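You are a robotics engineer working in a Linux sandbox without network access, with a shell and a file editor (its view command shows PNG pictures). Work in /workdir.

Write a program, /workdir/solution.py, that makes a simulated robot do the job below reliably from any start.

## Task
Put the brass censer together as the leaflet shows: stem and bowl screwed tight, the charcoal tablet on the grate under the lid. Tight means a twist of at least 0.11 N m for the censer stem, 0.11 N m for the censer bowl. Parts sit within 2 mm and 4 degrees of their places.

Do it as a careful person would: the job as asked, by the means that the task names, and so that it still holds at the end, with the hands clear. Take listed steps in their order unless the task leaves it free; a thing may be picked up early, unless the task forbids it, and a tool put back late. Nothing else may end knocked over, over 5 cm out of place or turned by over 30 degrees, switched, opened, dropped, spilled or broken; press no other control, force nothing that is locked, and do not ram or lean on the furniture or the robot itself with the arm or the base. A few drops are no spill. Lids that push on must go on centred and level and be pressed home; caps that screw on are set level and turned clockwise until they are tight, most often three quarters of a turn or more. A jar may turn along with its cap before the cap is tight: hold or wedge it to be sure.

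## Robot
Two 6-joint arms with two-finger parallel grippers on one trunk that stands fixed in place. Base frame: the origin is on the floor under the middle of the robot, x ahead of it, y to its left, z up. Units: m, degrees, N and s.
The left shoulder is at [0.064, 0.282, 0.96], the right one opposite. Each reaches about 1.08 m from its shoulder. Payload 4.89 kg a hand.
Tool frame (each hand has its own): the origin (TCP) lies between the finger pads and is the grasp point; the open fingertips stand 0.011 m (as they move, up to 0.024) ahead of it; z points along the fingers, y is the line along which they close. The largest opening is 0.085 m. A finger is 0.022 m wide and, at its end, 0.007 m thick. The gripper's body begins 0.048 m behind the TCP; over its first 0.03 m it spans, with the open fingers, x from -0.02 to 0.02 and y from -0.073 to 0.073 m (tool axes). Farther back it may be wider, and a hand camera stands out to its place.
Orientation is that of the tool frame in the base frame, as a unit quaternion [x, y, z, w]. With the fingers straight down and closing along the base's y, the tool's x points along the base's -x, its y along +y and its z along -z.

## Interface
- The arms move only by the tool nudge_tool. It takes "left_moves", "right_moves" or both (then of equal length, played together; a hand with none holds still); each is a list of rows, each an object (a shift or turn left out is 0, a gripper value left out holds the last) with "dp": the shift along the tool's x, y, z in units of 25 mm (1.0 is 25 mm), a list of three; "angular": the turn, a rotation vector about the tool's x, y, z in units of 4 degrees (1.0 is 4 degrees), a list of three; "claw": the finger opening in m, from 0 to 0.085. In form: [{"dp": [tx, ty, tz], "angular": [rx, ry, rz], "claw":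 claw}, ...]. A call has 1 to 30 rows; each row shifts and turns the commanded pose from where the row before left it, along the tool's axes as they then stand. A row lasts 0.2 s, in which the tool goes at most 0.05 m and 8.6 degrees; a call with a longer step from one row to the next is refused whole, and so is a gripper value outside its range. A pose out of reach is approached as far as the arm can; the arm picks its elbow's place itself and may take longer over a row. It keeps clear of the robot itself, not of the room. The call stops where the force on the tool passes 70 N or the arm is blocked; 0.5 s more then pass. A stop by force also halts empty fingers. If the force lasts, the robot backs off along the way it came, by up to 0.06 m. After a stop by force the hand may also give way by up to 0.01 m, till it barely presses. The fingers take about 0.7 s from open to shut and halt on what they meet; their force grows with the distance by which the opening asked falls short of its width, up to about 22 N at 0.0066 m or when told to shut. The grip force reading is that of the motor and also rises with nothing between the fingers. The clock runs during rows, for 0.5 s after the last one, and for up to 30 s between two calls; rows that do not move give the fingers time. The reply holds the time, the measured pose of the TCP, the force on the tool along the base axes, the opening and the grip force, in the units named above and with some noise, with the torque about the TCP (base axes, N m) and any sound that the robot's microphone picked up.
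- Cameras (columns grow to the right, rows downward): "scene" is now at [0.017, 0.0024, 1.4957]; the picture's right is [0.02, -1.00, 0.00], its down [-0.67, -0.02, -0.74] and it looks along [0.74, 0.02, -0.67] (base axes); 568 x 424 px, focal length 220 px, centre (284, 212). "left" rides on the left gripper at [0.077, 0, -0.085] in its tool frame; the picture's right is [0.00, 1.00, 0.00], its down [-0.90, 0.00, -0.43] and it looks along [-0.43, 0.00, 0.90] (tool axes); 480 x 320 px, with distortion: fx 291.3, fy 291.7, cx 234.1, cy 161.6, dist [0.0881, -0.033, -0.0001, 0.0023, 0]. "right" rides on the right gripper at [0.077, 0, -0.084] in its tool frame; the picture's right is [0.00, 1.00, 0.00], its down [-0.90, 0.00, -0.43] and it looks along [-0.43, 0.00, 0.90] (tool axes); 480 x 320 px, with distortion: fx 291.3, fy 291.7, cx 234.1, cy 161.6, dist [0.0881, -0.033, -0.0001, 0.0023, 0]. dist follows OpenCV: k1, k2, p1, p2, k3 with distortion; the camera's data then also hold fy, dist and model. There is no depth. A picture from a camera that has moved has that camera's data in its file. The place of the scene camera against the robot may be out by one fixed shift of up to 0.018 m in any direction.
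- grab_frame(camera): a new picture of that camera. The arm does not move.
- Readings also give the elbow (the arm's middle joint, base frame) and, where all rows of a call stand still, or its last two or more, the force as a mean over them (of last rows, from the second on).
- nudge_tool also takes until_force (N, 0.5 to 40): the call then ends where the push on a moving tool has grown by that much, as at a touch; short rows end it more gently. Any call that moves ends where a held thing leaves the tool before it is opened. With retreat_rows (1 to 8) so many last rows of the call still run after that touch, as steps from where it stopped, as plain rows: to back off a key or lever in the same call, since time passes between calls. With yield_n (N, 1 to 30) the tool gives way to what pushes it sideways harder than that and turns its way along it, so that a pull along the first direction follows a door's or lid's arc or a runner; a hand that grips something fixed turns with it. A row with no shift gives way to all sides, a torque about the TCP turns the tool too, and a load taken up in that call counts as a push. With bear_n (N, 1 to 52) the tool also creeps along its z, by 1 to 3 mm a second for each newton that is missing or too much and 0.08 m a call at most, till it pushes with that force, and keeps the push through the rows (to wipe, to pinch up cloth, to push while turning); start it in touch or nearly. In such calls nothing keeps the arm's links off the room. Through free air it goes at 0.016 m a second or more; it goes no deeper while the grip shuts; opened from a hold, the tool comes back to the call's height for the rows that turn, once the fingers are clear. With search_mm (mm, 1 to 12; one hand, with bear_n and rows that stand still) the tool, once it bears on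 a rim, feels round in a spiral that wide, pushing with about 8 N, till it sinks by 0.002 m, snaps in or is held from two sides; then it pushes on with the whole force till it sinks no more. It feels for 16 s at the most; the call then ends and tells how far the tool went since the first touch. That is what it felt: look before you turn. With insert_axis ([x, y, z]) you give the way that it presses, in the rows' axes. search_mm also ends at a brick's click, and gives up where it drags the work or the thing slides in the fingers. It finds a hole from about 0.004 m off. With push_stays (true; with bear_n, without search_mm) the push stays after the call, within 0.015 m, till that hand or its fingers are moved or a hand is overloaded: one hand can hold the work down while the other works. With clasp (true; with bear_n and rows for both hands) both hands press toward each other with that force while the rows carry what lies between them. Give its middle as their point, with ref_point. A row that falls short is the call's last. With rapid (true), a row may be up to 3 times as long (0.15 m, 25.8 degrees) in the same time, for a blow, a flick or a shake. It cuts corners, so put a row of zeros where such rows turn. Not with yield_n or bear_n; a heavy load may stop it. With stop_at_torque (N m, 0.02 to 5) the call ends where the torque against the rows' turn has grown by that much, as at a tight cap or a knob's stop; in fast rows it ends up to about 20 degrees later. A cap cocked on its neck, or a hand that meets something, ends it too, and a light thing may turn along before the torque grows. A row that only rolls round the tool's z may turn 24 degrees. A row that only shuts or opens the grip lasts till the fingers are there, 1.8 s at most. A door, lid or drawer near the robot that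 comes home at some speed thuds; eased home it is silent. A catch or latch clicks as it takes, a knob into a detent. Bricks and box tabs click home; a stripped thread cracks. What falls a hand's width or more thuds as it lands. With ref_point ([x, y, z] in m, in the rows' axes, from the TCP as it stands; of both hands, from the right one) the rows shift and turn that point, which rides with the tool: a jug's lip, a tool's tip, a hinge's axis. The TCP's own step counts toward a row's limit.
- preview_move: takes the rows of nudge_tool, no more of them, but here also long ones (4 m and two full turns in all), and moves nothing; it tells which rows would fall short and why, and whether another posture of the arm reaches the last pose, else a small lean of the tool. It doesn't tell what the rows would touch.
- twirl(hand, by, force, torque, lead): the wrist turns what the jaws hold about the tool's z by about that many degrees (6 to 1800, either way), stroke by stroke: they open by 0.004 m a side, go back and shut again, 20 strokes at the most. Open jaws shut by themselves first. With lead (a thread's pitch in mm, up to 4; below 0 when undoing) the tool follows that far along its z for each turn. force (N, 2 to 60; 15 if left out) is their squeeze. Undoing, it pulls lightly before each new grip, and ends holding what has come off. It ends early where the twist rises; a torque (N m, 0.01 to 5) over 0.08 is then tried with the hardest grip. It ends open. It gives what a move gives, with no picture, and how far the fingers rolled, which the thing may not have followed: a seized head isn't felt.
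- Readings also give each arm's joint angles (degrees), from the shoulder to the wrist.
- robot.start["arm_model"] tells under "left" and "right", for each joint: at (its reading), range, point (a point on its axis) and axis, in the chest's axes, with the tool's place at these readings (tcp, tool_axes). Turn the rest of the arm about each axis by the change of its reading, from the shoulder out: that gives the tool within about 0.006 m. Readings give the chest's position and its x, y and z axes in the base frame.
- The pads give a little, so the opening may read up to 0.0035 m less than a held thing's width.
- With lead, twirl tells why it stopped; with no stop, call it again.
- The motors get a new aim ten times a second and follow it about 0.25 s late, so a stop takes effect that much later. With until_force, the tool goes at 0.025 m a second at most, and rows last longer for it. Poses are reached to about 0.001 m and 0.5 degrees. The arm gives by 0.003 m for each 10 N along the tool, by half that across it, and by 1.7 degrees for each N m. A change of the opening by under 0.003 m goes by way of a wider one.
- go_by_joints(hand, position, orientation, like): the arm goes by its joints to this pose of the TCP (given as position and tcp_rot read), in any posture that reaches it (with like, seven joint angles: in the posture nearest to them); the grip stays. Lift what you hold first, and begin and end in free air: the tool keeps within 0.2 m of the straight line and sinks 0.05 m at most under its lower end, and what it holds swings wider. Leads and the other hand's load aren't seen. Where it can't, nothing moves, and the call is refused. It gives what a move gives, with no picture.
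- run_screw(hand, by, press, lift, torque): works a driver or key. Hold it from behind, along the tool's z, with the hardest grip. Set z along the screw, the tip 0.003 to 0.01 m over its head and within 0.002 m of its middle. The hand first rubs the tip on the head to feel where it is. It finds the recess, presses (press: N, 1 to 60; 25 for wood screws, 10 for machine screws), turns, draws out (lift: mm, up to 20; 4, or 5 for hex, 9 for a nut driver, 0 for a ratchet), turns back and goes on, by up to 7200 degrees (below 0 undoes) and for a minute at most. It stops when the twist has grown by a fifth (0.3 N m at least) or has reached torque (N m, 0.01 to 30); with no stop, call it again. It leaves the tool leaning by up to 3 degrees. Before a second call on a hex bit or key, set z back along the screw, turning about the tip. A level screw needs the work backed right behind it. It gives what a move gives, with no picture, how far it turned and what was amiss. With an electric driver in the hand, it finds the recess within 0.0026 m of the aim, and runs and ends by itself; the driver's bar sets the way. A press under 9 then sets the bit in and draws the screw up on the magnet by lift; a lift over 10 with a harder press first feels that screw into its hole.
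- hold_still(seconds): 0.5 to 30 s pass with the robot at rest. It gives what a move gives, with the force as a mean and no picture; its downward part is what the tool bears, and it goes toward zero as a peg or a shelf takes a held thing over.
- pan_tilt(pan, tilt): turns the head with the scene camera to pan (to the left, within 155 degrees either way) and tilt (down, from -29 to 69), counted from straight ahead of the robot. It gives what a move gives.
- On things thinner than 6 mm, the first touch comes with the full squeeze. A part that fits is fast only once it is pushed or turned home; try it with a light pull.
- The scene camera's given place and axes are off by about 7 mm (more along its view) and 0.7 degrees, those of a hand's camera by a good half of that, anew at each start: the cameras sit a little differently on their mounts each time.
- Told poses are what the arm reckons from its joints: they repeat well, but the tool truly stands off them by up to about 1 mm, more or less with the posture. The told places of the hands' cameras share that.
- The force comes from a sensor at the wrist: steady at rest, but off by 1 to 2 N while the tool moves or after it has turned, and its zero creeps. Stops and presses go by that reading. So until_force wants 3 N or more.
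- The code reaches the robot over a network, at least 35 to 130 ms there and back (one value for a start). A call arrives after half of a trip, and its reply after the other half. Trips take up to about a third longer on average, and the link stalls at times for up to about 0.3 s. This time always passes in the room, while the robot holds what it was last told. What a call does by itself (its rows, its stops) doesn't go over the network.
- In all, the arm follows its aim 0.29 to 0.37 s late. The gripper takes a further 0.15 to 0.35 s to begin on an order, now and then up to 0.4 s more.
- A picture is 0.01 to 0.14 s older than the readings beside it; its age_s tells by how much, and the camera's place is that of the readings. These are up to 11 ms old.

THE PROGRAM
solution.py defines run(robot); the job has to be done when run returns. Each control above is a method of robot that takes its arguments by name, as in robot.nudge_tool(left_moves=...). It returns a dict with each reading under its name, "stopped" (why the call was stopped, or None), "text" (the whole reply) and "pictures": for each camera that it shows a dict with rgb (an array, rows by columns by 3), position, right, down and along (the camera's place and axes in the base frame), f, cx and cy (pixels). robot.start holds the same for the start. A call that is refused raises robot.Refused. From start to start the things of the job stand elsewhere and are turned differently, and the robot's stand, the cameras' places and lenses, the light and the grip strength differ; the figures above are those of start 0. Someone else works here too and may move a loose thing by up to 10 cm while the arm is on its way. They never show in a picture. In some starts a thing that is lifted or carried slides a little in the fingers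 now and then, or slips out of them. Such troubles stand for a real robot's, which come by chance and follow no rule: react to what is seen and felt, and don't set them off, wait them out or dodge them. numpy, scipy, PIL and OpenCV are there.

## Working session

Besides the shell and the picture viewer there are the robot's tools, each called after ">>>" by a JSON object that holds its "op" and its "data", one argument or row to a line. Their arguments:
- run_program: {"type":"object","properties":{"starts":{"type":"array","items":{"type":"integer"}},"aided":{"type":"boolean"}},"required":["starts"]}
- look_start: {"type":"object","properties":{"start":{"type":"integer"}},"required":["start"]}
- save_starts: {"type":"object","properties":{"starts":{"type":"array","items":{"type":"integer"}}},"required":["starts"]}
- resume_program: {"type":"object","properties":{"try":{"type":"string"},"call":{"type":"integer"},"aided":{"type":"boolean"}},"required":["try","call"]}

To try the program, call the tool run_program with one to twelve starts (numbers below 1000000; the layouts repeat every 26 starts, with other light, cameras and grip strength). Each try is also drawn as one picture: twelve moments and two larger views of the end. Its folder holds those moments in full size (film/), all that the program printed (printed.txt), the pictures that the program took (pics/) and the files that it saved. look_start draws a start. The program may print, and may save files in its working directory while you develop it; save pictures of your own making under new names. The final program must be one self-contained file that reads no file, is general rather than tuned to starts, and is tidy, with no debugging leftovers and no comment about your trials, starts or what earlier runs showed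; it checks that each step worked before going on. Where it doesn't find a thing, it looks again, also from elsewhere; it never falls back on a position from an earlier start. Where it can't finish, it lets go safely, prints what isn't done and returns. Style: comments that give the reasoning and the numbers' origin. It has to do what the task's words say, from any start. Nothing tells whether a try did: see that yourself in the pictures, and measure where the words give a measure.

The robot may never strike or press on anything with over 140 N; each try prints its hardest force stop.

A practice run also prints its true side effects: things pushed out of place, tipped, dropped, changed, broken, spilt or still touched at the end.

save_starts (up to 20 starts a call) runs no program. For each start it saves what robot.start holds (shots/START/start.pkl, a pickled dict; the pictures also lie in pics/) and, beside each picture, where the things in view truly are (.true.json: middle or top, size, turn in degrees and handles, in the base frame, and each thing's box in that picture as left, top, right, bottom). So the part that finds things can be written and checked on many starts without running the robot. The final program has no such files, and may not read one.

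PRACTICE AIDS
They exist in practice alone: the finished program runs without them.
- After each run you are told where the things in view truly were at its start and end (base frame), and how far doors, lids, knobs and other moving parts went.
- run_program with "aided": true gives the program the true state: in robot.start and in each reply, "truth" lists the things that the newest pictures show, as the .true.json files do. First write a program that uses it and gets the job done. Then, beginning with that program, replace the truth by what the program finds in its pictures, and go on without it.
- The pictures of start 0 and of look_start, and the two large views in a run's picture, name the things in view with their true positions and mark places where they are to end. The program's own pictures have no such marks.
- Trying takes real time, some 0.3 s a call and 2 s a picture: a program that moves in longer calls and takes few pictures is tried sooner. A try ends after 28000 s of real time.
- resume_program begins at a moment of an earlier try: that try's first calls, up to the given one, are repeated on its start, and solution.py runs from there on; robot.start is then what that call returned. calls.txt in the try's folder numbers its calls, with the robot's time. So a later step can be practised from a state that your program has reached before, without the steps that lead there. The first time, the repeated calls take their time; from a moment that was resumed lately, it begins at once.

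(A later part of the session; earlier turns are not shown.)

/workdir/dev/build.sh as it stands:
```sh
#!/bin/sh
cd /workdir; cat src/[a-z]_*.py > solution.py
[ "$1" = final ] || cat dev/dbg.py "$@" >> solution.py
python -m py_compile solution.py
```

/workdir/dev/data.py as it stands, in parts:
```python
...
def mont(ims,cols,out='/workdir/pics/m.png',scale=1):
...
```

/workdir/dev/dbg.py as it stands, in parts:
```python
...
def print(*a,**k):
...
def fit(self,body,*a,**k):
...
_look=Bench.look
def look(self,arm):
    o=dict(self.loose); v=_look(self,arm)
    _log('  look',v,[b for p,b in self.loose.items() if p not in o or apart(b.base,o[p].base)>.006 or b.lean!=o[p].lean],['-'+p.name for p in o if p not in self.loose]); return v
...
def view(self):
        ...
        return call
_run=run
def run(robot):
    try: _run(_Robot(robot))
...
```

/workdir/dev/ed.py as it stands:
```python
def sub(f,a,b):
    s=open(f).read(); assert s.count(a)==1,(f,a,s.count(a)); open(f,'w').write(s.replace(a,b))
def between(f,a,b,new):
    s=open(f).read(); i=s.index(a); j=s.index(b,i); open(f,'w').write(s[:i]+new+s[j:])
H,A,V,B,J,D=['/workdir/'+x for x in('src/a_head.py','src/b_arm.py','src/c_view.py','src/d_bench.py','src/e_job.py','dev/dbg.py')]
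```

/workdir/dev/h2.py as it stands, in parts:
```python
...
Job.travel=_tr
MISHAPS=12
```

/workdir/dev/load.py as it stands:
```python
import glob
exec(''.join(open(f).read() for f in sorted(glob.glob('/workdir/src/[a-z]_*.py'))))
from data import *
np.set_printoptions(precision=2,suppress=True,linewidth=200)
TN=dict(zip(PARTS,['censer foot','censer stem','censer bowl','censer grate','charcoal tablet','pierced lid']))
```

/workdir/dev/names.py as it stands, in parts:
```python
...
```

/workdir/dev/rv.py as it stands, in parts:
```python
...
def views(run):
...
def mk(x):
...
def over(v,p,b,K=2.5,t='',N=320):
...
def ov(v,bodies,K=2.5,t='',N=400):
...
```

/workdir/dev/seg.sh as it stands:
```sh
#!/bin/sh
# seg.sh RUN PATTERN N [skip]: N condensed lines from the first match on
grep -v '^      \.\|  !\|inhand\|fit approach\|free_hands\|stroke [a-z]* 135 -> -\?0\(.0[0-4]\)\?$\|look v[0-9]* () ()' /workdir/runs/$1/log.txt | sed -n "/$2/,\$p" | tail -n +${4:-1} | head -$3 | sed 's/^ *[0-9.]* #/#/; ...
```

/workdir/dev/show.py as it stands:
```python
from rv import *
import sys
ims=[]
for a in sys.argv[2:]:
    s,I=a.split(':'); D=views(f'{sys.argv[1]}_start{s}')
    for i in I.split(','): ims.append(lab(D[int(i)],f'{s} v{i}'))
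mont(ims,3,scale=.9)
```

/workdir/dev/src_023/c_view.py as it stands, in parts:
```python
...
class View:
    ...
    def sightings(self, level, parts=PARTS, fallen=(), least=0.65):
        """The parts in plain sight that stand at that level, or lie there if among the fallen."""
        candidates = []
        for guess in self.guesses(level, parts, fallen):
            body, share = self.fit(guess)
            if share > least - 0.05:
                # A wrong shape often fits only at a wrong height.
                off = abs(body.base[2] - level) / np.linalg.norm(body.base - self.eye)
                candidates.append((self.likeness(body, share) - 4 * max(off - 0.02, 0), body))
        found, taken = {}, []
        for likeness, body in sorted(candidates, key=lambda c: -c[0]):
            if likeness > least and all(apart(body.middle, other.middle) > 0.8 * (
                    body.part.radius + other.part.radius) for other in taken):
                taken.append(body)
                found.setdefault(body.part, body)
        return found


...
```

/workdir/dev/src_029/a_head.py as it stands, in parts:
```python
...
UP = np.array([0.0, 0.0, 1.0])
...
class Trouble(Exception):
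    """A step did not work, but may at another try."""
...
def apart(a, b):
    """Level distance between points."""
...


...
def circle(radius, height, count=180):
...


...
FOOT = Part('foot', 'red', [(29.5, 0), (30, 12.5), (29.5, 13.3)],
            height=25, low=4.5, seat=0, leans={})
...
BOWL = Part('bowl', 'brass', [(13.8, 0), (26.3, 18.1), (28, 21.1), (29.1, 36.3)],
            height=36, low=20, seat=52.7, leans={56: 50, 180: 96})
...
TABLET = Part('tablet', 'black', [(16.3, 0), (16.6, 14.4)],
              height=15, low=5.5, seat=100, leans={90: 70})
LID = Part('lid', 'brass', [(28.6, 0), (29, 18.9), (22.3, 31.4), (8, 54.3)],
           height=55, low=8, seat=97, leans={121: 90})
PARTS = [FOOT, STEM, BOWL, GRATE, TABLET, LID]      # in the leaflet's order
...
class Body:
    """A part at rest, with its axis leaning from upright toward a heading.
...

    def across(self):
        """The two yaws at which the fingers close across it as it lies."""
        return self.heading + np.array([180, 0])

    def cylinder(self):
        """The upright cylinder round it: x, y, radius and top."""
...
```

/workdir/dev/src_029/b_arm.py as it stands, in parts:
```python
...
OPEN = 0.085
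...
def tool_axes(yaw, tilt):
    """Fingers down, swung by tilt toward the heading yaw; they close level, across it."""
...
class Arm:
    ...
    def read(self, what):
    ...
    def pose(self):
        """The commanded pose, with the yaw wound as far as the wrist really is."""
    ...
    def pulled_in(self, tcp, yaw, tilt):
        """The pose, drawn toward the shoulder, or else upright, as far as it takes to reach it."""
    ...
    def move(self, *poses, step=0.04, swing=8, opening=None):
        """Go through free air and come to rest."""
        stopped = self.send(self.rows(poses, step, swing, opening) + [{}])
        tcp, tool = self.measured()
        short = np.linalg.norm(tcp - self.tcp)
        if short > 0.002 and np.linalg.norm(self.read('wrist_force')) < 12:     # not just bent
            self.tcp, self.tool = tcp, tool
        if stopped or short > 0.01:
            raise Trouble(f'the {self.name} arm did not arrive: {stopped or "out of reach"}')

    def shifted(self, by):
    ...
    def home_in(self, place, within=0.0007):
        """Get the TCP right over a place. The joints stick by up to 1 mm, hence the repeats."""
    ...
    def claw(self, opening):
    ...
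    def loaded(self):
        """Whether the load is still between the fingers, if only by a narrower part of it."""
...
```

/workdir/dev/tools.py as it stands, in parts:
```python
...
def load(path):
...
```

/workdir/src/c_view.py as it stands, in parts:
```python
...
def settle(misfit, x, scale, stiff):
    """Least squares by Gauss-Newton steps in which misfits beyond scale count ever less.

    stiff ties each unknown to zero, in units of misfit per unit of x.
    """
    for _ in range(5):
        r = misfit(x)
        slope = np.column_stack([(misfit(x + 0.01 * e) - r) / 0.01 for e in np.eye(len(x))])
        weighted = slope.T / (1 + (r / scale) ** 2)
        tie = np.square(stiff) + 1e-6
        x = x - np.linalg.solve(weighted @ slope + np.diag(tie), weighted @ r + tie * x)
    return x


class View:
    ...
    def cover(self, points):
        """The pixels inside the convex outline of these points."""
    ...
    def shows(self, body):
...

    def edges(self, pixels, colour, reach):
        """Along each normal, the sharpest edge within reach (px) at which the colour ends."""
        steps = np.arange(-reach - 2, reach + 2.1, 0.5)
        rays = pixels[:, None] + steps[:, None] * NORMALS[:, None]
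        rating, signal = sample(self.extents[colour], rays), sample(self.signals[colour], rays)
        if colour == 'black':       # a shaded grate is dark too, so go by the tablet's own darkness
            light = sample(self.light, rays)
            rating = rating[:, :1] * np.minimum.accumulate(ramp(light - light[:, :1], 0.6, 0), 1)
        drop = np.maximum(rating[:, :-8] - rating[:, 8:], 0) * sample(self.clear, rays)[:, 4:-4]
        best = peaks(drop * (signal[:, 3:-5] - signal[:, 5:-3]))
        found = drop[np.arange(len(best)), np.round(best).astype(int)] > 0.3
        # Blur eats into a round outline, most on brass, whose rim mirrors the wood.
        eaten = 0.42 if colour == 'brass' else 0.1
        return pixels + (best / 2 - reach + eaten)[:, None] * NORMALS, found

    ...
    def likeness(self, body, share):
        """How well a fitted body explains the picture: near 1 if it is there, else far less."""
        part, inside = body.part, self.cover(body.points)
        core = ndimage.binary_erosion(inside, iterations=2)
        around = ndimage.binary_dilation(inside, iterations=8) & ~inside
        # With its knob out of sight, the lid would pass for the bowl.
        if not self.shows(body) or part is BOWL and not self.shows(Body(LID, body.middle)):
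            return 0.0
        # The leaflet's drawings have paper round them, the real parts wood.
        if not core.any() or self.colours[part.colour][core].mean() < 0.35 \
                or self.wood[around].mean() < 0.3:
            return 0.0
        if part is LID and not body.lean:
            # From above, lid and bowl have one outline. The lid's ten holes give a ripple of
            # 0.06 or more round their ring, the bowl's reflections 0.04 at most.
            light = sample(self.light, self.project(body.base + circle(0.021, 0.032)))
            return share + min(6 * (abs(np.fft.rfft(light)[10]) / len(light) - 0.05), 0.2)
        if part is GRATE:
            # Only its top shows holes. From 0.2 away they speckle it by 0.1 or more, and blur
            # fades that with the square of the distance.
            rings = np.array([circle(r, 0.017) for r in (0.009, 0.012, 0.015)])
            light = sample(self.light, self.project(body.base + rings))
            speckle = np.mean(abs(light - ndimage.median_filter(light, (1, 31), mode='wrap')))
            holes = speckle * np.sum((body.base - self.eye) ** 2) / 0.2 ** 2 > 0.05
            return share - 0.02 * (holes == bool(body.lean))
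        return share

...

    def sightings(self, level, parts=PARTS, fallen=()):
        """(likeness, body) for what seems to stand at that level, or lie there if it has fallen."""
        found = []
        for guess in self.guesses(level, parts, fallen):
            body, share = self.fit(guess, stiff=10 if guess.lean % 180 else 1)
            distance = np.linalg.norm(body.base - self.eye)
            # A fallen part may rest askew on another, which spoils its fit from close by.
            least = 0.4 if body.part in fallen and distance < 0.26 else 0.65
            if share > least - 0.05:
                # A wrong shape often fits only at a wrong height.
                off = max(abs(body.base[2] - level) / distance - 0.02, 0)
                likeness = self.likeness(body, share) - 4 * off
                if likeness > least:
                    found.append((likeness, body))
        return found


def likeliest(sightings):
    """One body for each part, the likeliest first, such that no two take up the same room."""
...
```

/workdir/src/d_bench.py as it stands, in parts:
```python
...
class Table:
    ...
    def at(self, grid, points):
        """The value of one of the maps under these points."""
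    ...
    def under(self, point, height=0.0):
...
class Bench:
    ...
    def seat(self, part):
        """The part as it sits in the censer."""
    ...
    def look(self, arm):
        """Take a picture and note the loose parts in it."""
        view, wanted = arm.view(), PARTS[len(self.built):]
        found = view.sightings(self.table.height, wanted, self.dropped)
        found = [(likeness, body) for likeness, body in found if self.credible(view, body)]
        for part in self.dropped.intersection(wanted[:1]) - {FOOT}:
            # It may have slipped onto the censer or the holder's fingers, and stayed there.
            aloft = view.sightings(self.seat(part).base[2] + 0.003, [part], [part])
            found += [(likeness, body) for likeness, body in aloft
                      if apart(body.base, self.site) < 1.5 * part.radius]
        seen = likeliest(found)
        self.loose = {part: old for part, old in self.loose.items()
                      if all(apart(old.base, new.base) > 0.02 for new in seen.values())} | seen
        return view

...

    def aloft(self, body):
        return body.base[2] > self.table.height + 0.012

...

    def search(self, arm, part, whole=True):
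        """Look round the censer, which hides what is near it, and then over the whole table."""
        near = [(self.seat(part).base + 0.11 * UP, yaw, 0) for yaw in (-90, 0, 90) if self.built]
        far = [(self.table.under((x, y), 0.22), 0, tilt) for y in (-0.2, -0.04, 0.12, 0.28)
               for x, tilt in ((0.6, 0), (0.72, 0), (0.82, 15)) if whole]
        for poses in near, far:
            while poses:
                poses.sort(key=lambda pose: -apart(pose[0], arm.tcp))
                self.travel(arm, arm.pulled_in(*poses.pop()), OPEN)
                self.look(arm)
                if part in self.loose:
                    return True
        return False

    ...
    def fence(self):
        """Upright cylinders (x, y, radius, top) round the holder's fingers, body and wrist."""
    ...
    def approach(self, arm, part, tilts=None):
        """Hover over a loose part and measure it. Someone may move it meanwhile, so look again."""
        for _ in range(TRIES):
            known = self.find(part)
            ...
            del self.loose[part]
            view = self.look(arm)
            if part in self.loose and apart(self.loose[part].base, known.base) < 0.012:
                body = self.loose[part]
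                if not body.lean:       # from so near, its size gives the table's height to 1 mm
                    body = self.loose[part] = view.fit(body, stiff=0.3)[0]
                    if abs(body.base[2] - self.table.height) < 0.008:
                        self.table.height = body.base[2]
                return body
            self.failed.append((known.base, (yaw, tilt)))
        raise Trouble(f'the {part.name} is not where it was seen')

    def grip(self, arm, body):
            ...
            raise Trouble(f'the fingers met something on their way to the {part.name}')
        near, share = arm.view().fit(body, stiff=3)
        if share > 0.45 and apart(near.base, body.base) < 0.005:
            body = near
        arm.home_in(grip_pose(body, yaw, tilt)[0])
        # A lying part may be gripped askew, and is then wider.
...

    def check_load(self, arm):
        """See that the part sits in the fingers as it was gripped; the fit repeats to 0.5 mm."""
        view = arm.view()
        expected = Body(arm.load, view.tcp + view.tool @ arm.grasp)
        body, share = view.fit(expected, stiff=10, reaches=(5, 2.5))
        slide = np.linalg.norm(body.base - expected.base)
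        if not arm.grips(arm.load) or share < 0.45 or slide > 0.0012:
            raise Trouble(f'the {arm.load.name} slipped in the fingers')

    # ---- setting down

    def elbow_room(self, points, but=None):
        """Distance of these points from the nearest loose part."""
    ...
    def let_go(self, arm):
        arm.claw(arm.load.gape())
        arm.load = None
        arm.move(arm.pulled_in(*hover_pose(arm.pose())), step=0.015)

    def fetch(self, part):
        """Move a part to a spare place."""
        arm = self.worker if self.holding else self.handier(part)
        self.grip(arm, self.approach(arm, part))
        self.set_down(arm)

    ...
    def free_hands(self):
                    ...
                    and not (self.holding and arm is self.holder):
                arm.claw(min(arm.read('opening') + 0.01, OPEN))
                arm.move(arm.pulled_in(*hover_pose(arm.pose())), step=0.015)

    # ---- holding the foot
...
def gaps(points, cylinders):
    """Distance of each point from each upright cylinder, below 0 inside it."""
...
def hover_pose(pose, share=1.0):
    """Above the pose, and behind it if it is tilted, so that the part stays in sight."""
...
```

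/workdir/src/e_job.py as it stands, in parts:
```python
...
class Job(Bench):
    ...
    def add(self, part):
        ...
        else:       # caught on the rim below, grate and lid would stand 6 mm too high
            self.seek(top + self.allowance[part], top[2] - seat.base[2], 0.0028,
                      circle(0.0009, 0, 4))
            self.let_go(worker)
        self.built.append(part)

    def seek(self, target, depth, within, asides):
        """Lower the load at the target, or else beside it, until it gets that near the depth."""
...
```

```bash
cd /workdir; cp -r src dev/src_030; sh dev/seg.sh 030_start41 '>> add tablet' 20 7; echo ==26; sh dev/seg.sh 030_start26 '>> fetch' 48 | cut -c1-100; echo ==8;  grep -B12 'missed the bowl' runs/030_start8/log.txt | cut -c1-110; echo ==40;  sh dev/seg.sh 030_start40 '>> add bowl' 12
```

```text
#285 fit check_load v46 tablet[729.0, -21.8, 852.4] d [-0.3, 0.1, 0.0] 0.8444
#290 lower [729.4, -21.4, 840.9] 0.003 -> 0.0009967
#294 fit sight v47 tablet[729.4, -21.4, 837.9] d [-2.1, -1.2, -0.3] 0.95
#296 fit sight v48 tablet[729.4, -21.4, 837.9] d [-1.9, 1.4, 0.2] 0.8833
#296 sight -> [727.3, -21.3, 837.8]
#296 >> astray is off its seat 
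Trying again: the tablet is off its seat.
#302 >> unhold 
#325 look v60 (tablet[727.4, -21.6, 840.7]) ()
#325 >> fetch tablet 
#327 >> unhold 
#341 look v68 (tablet[727.5, -21.7, 840.1]) ()
#343 >> unhold 
#361 look v78 (tablet[727.7, -21.6, 840.6]) ()
#363 >> unhold 
#377 look v86 (tablet[727.7, -21.9, 840.2]) ()
#379 >> unhold 
#394 look v94 (tablet[727.5, -21.4, 840.1]) ()
Trying again: the tablet is not where it was seen.
#396 >> unhold 
==26
#15 >> fetch bowl 
#18 look v6 (bowl[1002.5, 46.5, 740.6]) ()
#18 >> grip left bowl[1002.5, 46.6, 741.3] 
#20 fit grip v7 bowl[1002.5, 46.6, 741.3] d [0.0, 0.0, 0.0] 0
Trying again: the fingers missed the bowl.
#24 choose_site -> [735.0, 100.0, 741.3]
#24 >> unhold 
#24 >> fetch bowl 
#27 >> unhold 
#86 look v36 (bowl[802.2, 181.8, 742.0] L180 H0) (-lid)
#88 look v37 (lid[800.1, 180.4, 740.5]) ()
#88 >> unhold 
#90 look v38 (bowl[802.2, 181.5, 742.0] L180 H0) (-lid)
#92 look v39 (lid[800.2, 181.1, 740.9]) ()
#92 >> unhold 
#104 look v45 (bowl[976.7, 12.2, 741.3] L56 H11) ()
#106 look v46 (bowl[982.3, 13.4, 738.3]) ()
#106 >> grip left bowl[984.8, 14.1, 735.7] 
#108 fit grip v47 bowl[984.8, 14.1, 735.7] d [-2.9, -0.6, 0.3] 0.4167
#113 fit check_load v48 bowl[979.6, 16.7, 757.1] d [-1.3, 0.3, -0.0] 0.3429
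Trying again: the bowl slipped in the fingers.
#113 >> put_down left 
#117 look v49 (bowl[978.2, 16.8, 735.8] L56 H15) ()
#117 choose_site -> [735.0, 100.0, 735.7]
#117 >> unhold 
#117 >> stand_up bowl 
#121 look v50 (bowl[977.8, 15.8, 735.8] L56 H12) ()
#122 >> grip right bowl[977.8, 15.8, 735.8] L56 H12 
#124 fit grip v51 bowl[977.8, 15.8, 735.8] L56 H12 d [-0.8, 0.5, 0.6] 0.3667
#128 >> set_down right 
#128 spare_place right 30 None -> [860.0, -40.0, 738.8]
#129 >> put_down right 
#133 look v52 (bowl[860.2, -39.8, 735.8] L56 H344) ()
#133 >> unhold 
#133 >> stand_up bowl 
#135 look v53 (bowl[856.5, -38.1, 735.8] L56 H344) ()
#136 >> grip right bowl[856.5, -38.1, 735.8] L56 H344 
#138 fit grip v54 bowl[856.5, -38.1, 735.8] L56 H344 d [0.6, -0.6, 0.6] 0.5
#141 >> set_down right {yaws:[-193198.7, -133198.7]}
#141 spare_place right 7.961e-15 [-193198.7, -133198.7] -> [860.0, -40.0, 738.8]
#142 >> put_down right 
#146 look v55 (bowl[860.5, -39.0, 735.8] L56 H173) ()
#146 >> unhold 
#146 >> stand_up bowl 
#148 look v56 (bowl[862.3, -39.7, 735.7] L56 H0) ()
#149 >> grip right bowl[862.3, -39.7, 735.7] L56 H0 
#151 fit grip v57 bowl[862.3, -39.7, 735.7] L56 H0 d [0.1, -0.1, 0.3] 0.2667
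#155 >> set_down right {yaws:[166633.5, 226633.5]}
==8
  23.1 #15 >> free_hands 
  23.1 #15 choose_site -> [680.0, 190.0, 740.3]
  23.1 #15 >> unhold 
  23.1 #15 >> fetch bowl 
      . 16 l 30 [0.9059, 0.2042, 0.8744] 0.3 [-0.5, -0.9, 0.7] 0.0 0.0743 0.0
      . 17 l 2 [0.9096, 0.2037, 0.8448] 0.3 [-1.1, -0.7, -0.5] -0.01 0.0743 0.0
  35.2 #18   look v6 (bowl[910.1, 203.4, 740.0]) ()
  35.2 #18   fit approach v6 bowl[910.1, 203.4, 740.0] d [0.0, 0.0, -0.0] 1
  35.2 #18 >> grip left bowl[910.2, 203.4, 739.9] 
      . 19 l 15 [0.9099, 0.2035, 0.7794] 0.3 [0.1, -0.2, -0.4] 0.0 0.0743 0.0
  39.2 #20   fit grip v7 bowl[910.2, 203.4, 739.9] d [0.0, 0.0, 0.0] 0
      . 21 l 1 [0.9099, 0.2035, 0.7794] -0.2 [1.2, 0.1, -0.2] 0.01 0.0472 0.0
Trying again: the fingers missed the bowl.
==40
#124 >> add bowl 
#132 >> unhold 
#146 look v27 (bowl[711.7, -87.4, 741.0]) ()
#148 look v28 (bowl[712.7, -88.1, 742.0]) ()
Trying again: the bowl is no longer at hand.
#150 >> add bowl 
#150 >> unhold 
#150 >> hold 
#156 fit sight v29 stem[635.8, 149.1, 759.8] d [0.1, 0.0, -0.2] 0.9333
#156 sight (0) -> [635.9, 149.2, 759.5]
#160 fit sight v30 stem[635.9, 149.2, 759.8] d [-0.2, 0.1, 1.2] 0.8833
#162 fit sight v31 stem[635.9, 149.2, 759.8] d [0.2, 0.1, 1.7] 0.8833
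```

```bash
cd /workdir/dev; python show.py 030 26:7,8,9,46 8:7 41:49,50,61 40:20; grep 'truth censer bowl' ../runs/030_start26/log.txt | head -5;  grep 'truth censer bowl' ../runs/030_start8/log.txt | head -2; sed -n '/fit check_load v44/,/fit sight v47/p' ../runs/030_start41/log.txt | cut -c1-100
```

```text
 540.6 #281   fit check_load v44 tablet[895.2, 73.2, 752.8] d [-0.3, 0.2, 0.0] 1
      . 282 l 15 [0.7903, -0.0216, 0.88] -1.7 [0.0, 0.0, -0.9] -0.01 0.0328 26.8
 544.5 #282    inhand tablet [0.9, 0.5, -0.8] 0
 544.5 #283   fit check_load v45 tablet[790.6, -21.8, 852.7] d [-0.0, 0.0, -0.0] 1
      . 284 l 5 [0.7287, -0.0216, 0.8797] 0.0 [-0.2, 0.1, -0.2] 0.01 0.0328 26.6
 546.3 #284    inhand tablet [1.2, 0.4, -1.1] 0
 546.3 #285   fit check_load v46 tablet[729.0, -21.8, 852.4] d [-0.3, 0.1, 0.0] 0.8444
      . 286 l 3 [0.7284, -0.0217, 0.8717] 0.0 [-0.4, -0.3, -0.2] 0.01 0.0328 26.9
 547.6 #286    inhand tablet [1.0, 0.6, -1.1] 0
      . 287 l 2 [0.7295, -0.0218, 0.8717] -0.1 [-0.3, -0.2, -0.7] 0.0 0.0328 26.8
 548.7 #287    inhand tablet [1.1, 0.6, -1.1] 0
      . 288 l 2 [0.7296, -0.0206, 0.8717] -0.1 [-0.1, -0.3, -0.3] 0.0 0.0328 26.7
 549.9 #288    inhand tablet [1.2, 0.4, -1.1] 0
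      . 289 l 2 [0.7288, -0.0215, 0.8714] -0.1 [0.1, -0.1, -0.1] 0.01 0.0328 26.4
 551.0 #289    inhand tablet [1.3, 0.2, -1.4] 0
      . 290 l 14 [0.7283, -0.0216, 0.8662] 0.0 [0.2, 0.0, 0.7] 0.01 0.0328 27.1
 553.5 #290    ! {stopped:stopped in row 10 (left hand): the force on the tool changed by as much as
 553.5 #290    inhand tablet [0.9, 0.5, -1.6] 0
 553.5 #290 lower [729.4, -21.4, 840.9] 0.003 -> 0.0009967
      . 291 l 1 [0.7283, -0.0216, 0.8661] 0.0 [0.3, 0.1, -0.1] 0.01 0.0496 0.0
 554.8 #291    inhand tablet [0.9, 0.5, -1.7] 0
      . 292 l 6 [0.7284, -0.0215, 0.9309] 0.0 [-0.1, -0.2, -0.2] 0.0 0.0496 0.1
      . 293 l 14 [0.7291, -0.0215, 0.9319] -66.3 [0.8, -1.3, 1.6] -0.12 0.0605 0.1
 560.4 #294   fit sight v47 tablet[729.4, -21.4, 837.9] d [-2.1, -1.2, -0.3] 0.95
```

View /workdir/pics/m.png

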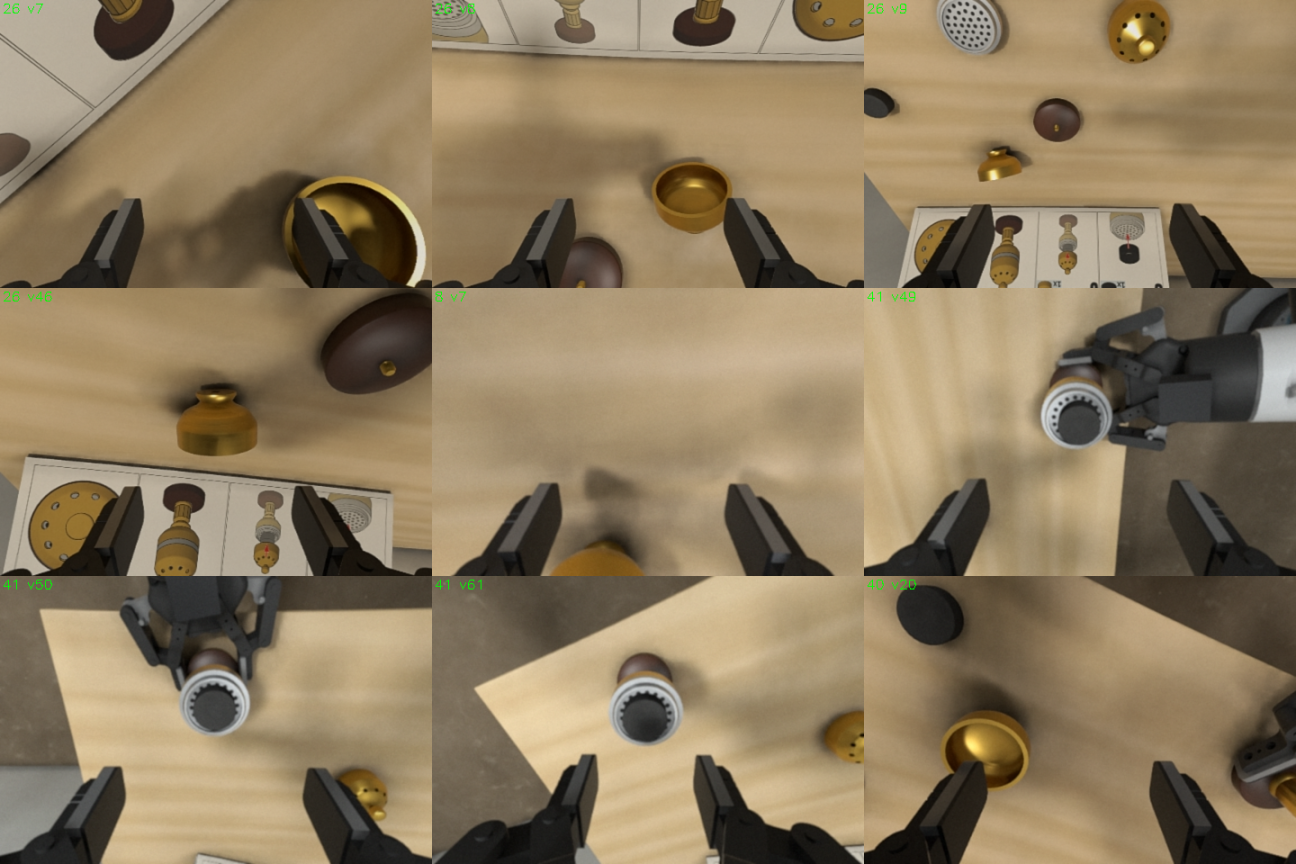

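```bash
cd /workdir/dev; cat > /tmp/e.py <<'E'
import sys; sys.path.insert(0,'/workdir/dev')
from ed import *
sub(V,"""        around = ndimage.binary_dilation(inside, iterations=8) & ~inside
""","")
sub(V,"""        # The leaflet's drawings have paper round them, the real parts wood.
        if not core.any() or self.colours[part.colour][core].mean() < 0.35 \\
                or self.wood[around].mean() < 0.3:
            return 0.0
""","")
sub(V,"""        part, inside = body.part, self.cover(body.points)
        core = ndimage.binary_erosion(inside, iterations=2)
        # With its knob out of sight, the lid would pass for the bowl.
        if not self.shows(body) or part is BOWL and not self.shows(Body(LID, body.middle)):
            return 0.0
""","""        part = body.part
        if not self.shows(body) or self.filled(body) < 0.35:
            return 0.0
        if part is BOWL and not self.shows(Body(LID, body.middle)):
            return 0.0      # with its knob out of sight, the lid would pass for the bowl
""")
sub(V,"""    def edges(self, pixels""","""    def filled(self, body):
        \"\"\"The share of the body's place in the picture that has its colour.\"\"\"
        core = ndimage.binary_erosion(self.cover(body.points), iterations=2)
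        return self.colours[body.part.colour][core].sum() / max(core.sum(), 1)

    def on_wood(self, body):
        \"\"\"The leaflet's drawings have paper round them, the real parts wood.\"\"\"
        inside = self.cover(body.points)
        return self.wood[ndimage.binary_dilation(inside, iterations=8) & ~inside].mean() > 0.3

    def edges(self, pixels""")
sub(V,"def sightings(self, level, parts=PARTS, fallen=()):","def sightings(self, level, parts=PARTS, fallen=(), aloft=False):")
sub(V,"if likeness > least:","if likeness > least and (aloft or self.on_wood(body)):")
sub(B,"+ 0.003, [part], [part])","+ 0.003, [part], [part], aloft=True)")
between(B,"    def search(","            while poses:",'''    def search(self, arm, part, whole=True):
        """Look where the hand lost it, round the censer, which hides things, and then all over."""
        heading = arm.heading(arm.tcp)
        behind = self.table.under(arm.tcp, 0.22) + 0.06 * tool_axes(heading, 0)[:, 0]
        here = [(behind, heading, 0)] if arm.tcp[2] < behind[2] else []
        near = [(self.seat(part).base + 0.11 * UP, yaw, 0) for yaw in (-90, 0, 90) if self.built]
        far = [(self.table.under((x, y), 0.22), 0, tilt) for y in (-0.2, -0.04, 0.12, 0.28)
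               for x, tilt in ((0.6, 0), (0.72, 0), (0.82, 15)) if whole]
        for poses in here, near, far:
''')
sub(B,"""                if not body.lean:       # from so near, its size gives the table's height to 1 mm
                    body = self.loose[part] = view.fit(body, stiff=0.3)[0]
                    if abs(body.base[2] - self.table.height) < 0.008:
                        self.table.height = body.base[2]
                return body
""","""                # From so near, the size of a well-fitted part gives the table's height to 1 mm.
                sized, share = view.fit(body, stiff=0.3)
                if not body.lean and share > 0.8 and abs(sized.base[2] - self.table.height) < 0.008:
                    self.loose[part], self.table.height = sized, sized.base[2]
                return self.loose[part]
""")
sub(B,"""        near, share = arm.view().fit(body, stiff=3)
        if share > 0.45 and apart(near.base, body.base) < 0.005:
            body = near
""","""        view = arm.view()
        near, share = view.fit(body, stiff=3)
        if share > 0.45 and apart(near.base, body.base) < 0.005:
            body = near
        elif part not in self.dropped or view.filled(body) < 0.35:      # fallen, it may fit badly
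            del self.loose[part]
            raise Trouble(f'the {part.name} is not between the fingers')
""")
sub(B,"""        arm.load = None
        arm.move(arm.pulled_in(*hover_pose(arm.pose())), step=0.015)
""","""        arm.load = None
        self.withdraw(arm)

    def withdraw(self, arm):
        \"\"\"Lift the open fingers straight up until they are out of a part's way, then hover.\"\"\"
        poses = arm.shifted(0.035 * UP), hover_pose(arm.pose())
        arm.move(*(arm.pulled_in(*pose) for pose in poses), step=0.015)
""")
sub(B,"""                arm.claw(min(arm.read('opening') + 0.01, OPEN))
                arm.move(arm.pulled_in(*hover_pose(arm.pose())), step=0.015)
""","""                if arm.read('grasp_force') > 3:     # shut on something
                    arm.claw(min(arm.read('opening') + 0.01, OPEN))
                self.withdraw(arm)
""")
sub(J,"""            self.seek(top + self.allowance[part], top[2] - seat.base[2], 0.0028,
                      circle(0.0009, 0, 4))
""","""            aim = top + self.allowance[part]
            self.seek(aim, top[2] - seat.base[2], 0.0028, circle(0.0009, 0, 4))
            if part is TABLET:      # nothing guides it, and the hand strays on its way down
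                worker.move(worker.shifted(0.0012 * UP))
                worker.home_in(aim - worker.tool @ worker.grasp, 0.0004)
""")
sub(A,"for _ in range(5):\n            miss","for _ in range(7):\n            miss")
E
python /tmp/e.py; python names.py; cat > v19.py <<'E'
# aloft sightings in the sight views
from rv import *
R={}
for d in sorted(glob.glob('/workdir/runs/030_*')):
    D=views(d.split('/')[-1]); import re
    n={}
    for i,name in re.findall(r'fit sight v(\d+) (\w+)',open(d+'/log.txt').read()):
        n[name]=n.get(name,0)+1
        if n[name]>2: continue
        p=[p for p in PARTS if p.name==name][0]; x=D[int(i)]; v=mk(x)
        f=[s for s in v.sightings(.74+p.seat+.003,[p],[p],True) if apart(s[1].base,v.tcp)<1.5*p.radius]
        b=likeliest(f).get(p); R.setdefault(name,[]).append('-' if not b else 'L%d'%b.lean if b.lean else '%d'%(apart(b.base,v.tcp)*1e3))
for k,a in R.items(): print(k,*a)
D=views('030_start26')
for i in (36,38,46,49,50,53,56):
    v=mk(D[i]); print(i,[(round(l,2),b.part.name,b.lean,int(b.heading)) for l,b in sorted(v.sightings(.7413,PARTS,[BOWL]),key=lambda s:-s[0]) if b.part in(BOWL,LID)][:4])
E
python v19.py | sed 's/np.float[0-9]*//g'; grep -h 'fit grip' ../runs/0{28,29,30}*/log.txt | grep -v ' L[0-9]' | awk '{split($6,a,"["); if($NF<0.6) printf "%s %s, ", a[1],$NF}'
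```

```text
undefined set()
attr? set()
unused ['run']
long []
stem 0 0 0 0 0 0 1 1 1 0 1 0 0 0 0 0 0 1 0 0 1 2 1 1
bowl 1 0 0 0 0 0 0 0 1 0 0 0 0 0 1 0 1 0 0 0 1 0 0 1
grate 0 1 0 0 1 1 1 0 1 1 2 1 1 1 0 1 0 1 0 1 1 1 1 0
tablet 0 0 1 1 0 1 0 1 0 1 0 L90 1 1 0 0 L90 1 0 1 2 1 1 2
lid 1 0 0 0 0 0 0 0 0 1 1 1 1 1 1 0 1 1 0 1 0 1
36 [((0.81), 'bowl', 180, 0), ((0.75), 'bowl', 56, 186)]
38 [((0.83), 'bowl', 180, 0), ((0.71), 'bowl', 56, 186)]
46 [((0.6), 'bowl', 0, 0), ((0.53), 'bowl', 56, 53), ((0.5), 'bowl', 56, 4), ((0.47), 'bowl', 56, 176)]
49 [((0.52), 'bowl', 0, 0), ((0.52), 'bowl', 56, 25), ((0.52), 'bowl', 56, 53), ((0.52), 'bowl', 56, 335)]
50 [((0.6), 'bowl', 0, 0), ((0.55), 'bowl', 56, 54), ((0.5), 'bowl', 56, 336), ((0.48), 'bowl', 56, 23)]
53 [((0.83), 'bowl', 56, 347), ((0.48), 'bowl', 56, -1)]
56 [((0.97), 'bowl', 56, 168), ((0.97), 'bowl', 56, 170), ((0.75), 'bowl', 56, 182), ((0.65), 'bowl', 0, 0)]
tablet 0.4167, tablet 0, tablet 0.2, bowl 0, bowl 0.4167, foot 0.5833, foot 0.5667, bowl 0, 
```

```bash
cd /workdir/dev; cat > v20.py <<'E'
from rv import *
D=views('030_start26'); ims=[]
for i,b in((46,Body(BOWL,np.array([.977,.0125,.7413]),56,11)),(50,Body(BOWL,np.array([.976,.0158,.7413]),56,12)),(53,Body(BOWL,np.array([.8565,-.038,.7413]),56,346)),(36,Body(BOWL,np.array([.802,.1818,.742]),180,0))):
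    v=mk(D[i]); f,s=v.fit(b,stiff=10); ims.append(ov(v,[b,f],K=2.5,N=330,t='%d %.2f'%(i,s))); print(v.shows(Body(LID,np.array([.8,.18,.7405]))),v.shows(Body(LID,f.middle)))
mont(ims,4)
E
python v20.py
```

```text
False True
False True
False True
False True
```

View /workdir/pics/m.png

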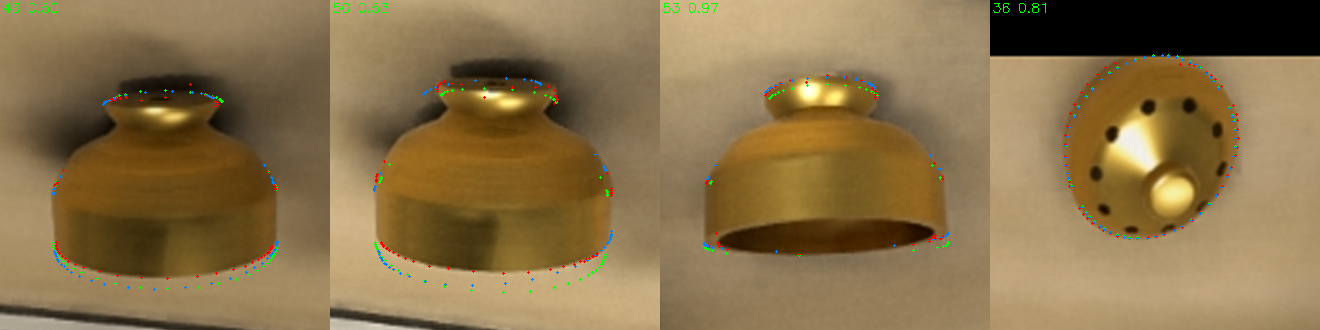

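```bash
cd /workdir/dev; cat > /tmp/e.py <<'E'
import sys; sys.path.insert(0,'/workdir/dev')
from ed import *
between(B,"    def look(","    def aloft(",'''    def look(self, arm, expected=None):
        """Take a picture and note the loose parts in it. In doubt, a body lies as expected."""
        view, wanted = arm.view(), PARTS[len(self.built):]
        found = view.sightings(self.table.height, wanted, self.dropped)
        found = [(likeness, body) for likeness, body in found if self.credible(view, body)]
        for part in self.dropped.intersection(wanted[:1]) - {FOOT}:
            # It may have slipped onto the censer or the holder's fingers, and stayed there.
            aloft = view.sightings(self.seat(part).base[2] + 0.003, [part], [part], aloft=True)
            found += [(likeness, body) for likeness, body in aloft
                      if apart(body.base, self.site) < 1.5 * part.radius]
        seen = likeliest((likeness + 0.15 * body.lies_like(expected), body)
                         for likeness, body in found)
        self.loose = {part: old for part, old in self.loose.items()
                      if all(apart(old.base, new.base) > 0.02 for new in seen.values())} | seen
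        return view

    def credible(self, view, body):
        """Whether a body on the table was not just made up from a piece of something else.

        A fallen part has so many shapes that the holder, a table leg or, from afar, another
        part may pass for it.
        """
        fallen = body.part in self.dropped
        things = [self.seat(part).cylinder() for part in self.built] + self.fence() * fallen
        sight = np.linspace(body.middle, view.eye, 100)
        if gaps(sight, np.reshape(things, (-1, 4))).min(initial=1) < 0:
            return False
        taken = self.elbow_room(body.base, body.part) < 0.02 and not view.close_to(body)
        return not fallen or self.table.at(self.table.free, body.base) and not taken

''')
sub(B,"view = self.look(arm)\n","view = self.look(arm, known)\n")
sub(H,"    def across(self):",'''    def lies_like(self, other):
        """Whether it is the same part on the same side, headed the same way within 30 degrees."""
        return bool(other and (other.part, other.lean) == (self.part, self.lean) and self.lean % 180
                    and abs((other.heading - self.heading + 180) % 360 - 180) < 30)

    def across(self):''')
sub(V,"    def filled(self",'''    def close_to(self, body):
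        """Whether the camera is about as near as when the hand hovers over it."""
        return np.linalg.norm(body.base - self.eye) < 0.26

    def filled(self''')
sub(V,"""            distance = np.linalg.norm(body.base - self.eye)
            # A fallen""","            # A fallen")
sub(V,"fallen and distance < 0.26 else","fallen and self.close_to(body) else")
sub(V,"off = max(abs(body.base[2] - level) / distance - 0.02, 0)","off = abs(body.base[2] - level) / np.linalg.norm(body.base - self.eye)")
sub(V,"likeness = self.likeness(body, share) - 4 * off","likeness = self.likeness(body, share) - 4 * max(off - 0.02, 0)")
E
python /tmp/e.py; python names.py; cd ..; sh dev/seg.sh 030_start26 '#155' 150 | grep -v 'fit \|spare_place\|put_down\|unhold\|stud\|lower' | head -44 | cut -c1-90
```

```text
undefined set()
attr? set()
unused ['run']
long []
#155 >> set_down right {yaws:[166633.5, 226633.5]}
#160 look v58 (bowl[859.5, -39.2, 735.7] L56 H154) ()
#160 >> stand_up bowl 
#162 look v59 (bowl[861.3, -39.1, 735.7] L56 H337) ()
#163 >> grip right bowl[861.3, -39.1, 735.7] L56 H337 
#167 >> set_down right {yaws:[-193264.2, -133264.2]}
#172 look v61 (bowl[860.5, -39.0, 735.8] L56 H170) ()
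#172 >> stand_up bowl 
#174 look v62 (bowl[862.5, -39.3, 735.7] L56 H-1) ()
#175 >> grip right bowl[862.5, -39.3, 735.7] L56 H-1 
#180 >> set_down right {yaws:[166676.7, 226676.7]}
#185 look v64 (bowl[860.8, -39.2, 735.7] L56 H150) ()
Trying again: the bowl is not yet at hand.
#187 choose_site -> [735.0, 100.0, 735.7]
#187 >> stand_up bowl 
#190 look v65 (bowl[862.6, -39.5, 735.8] L56 H332) ()
#191 >> grip right bowl[862.6, -39.5, 735.8] L56 H332 
#195 >> set_down right {yaws:[-193311.5, -133311.5]}
#201 look v67 (bowl[861.4, -40.1, 735.8] L56 H164) ()
#201 >> stand_up bowl 
#203 look v68 (bowl[863.3, -41.3, 735.7] L56 H-2) ()
#204 >> grip right bowl[863.3, -41.3, 735.7] L56 H-2 
#208 >> set_down right {yaws:[166560.9, 226560.9]}
#213 look v70 (bowl[860.0, -40.8, 735.8] L56 H180) ()
#213 >> stand_up bowl 
#215 look v71 (bowl[862.3, -40.0, 735.8] L56 H342) ()
#216 >> grip right bowl[862.3, -40.0, 735.8] L56 H342 
#221 >> set_down right {yaws:[-193392.2, -133392.2]}
#226 look v73 (bowl[860.6, -40.1, 735.8] L56 H160) ()
#226 >> stand_up bowl 
#228 look v74 (bowl[862.4, -40.4, 735.7] L56 H0) ()
#229 >> grip right bowl[862.4, -40.4, 735.7] L56 H0 
#234 >> set_down right {yaws:[166689.0, 226689.0]}
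#239 look v76 (bowl[862.3, -40.4, 737.3]) ()
#239 >> fetch grate 
#241 look v77 (grate[793.2, 17.3, 739.1]) ()
#241 >> grip right grate[792.6, 17.3, 740.5] 
#246 >> set_down right 
#251 look v80 (grate[759.4, -40.1, 740.7]) ()
#251 >> fetch lid 
#253 look v81 (lid[800.4, 180.2, 739.7]) ()
#253 >> grip right lid[800.4, 180.1, 739.2] 
#259 >> set_down right 
#264 look v84 (lid[839.6, 41.0, 739.2]) ()
```

```bash
cd /workdir; cat > /tmp/e.py <<'E'
import sys; sys.path.insert(0,'/workdir/dev')
from ed import *
sub(D,"def look(self,arm):\n    o=dict(self.loose); v=_look(self,arm)","def look(self,arm,*a):\n    o=dict(self.loose); v=_look(self,arm,*a)")
sub(A,"""        if stopped or short > 0.01:
""","""        if stopped and self.load and not self.loaded():
            raise Trouble(f'the {self.load.name} fell out of the fingers')
        if stopped or short > 0.01:
""")
sub(D,"_run=run\n","MISHAPS=12\n_run=run\n")
E
python /tmp/e.py; python dev/names.py; sh dev/build.sh; grep -h -B1 'left the tool' runs/030*/log.txt | grep -c '^      \.'; grep -h -B3 '^Trying.*left the tool' runs/030*/log.txt | grep '^      \.' | awk '{printf "%s/%s ", $(NF-1), $NF}'
```

```text
undefined set()
attr? set()
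unused ['run']
long []
11
0.0129/0.1 0.0479/0.0 0.0479/0.0 0.0525/0.1 0.0477/0.1 0.0473/0.0 0.0473/0.0 0.0473/0.0 0.0473/0.0 0.0473/0.1 0.0476/0.0 
```

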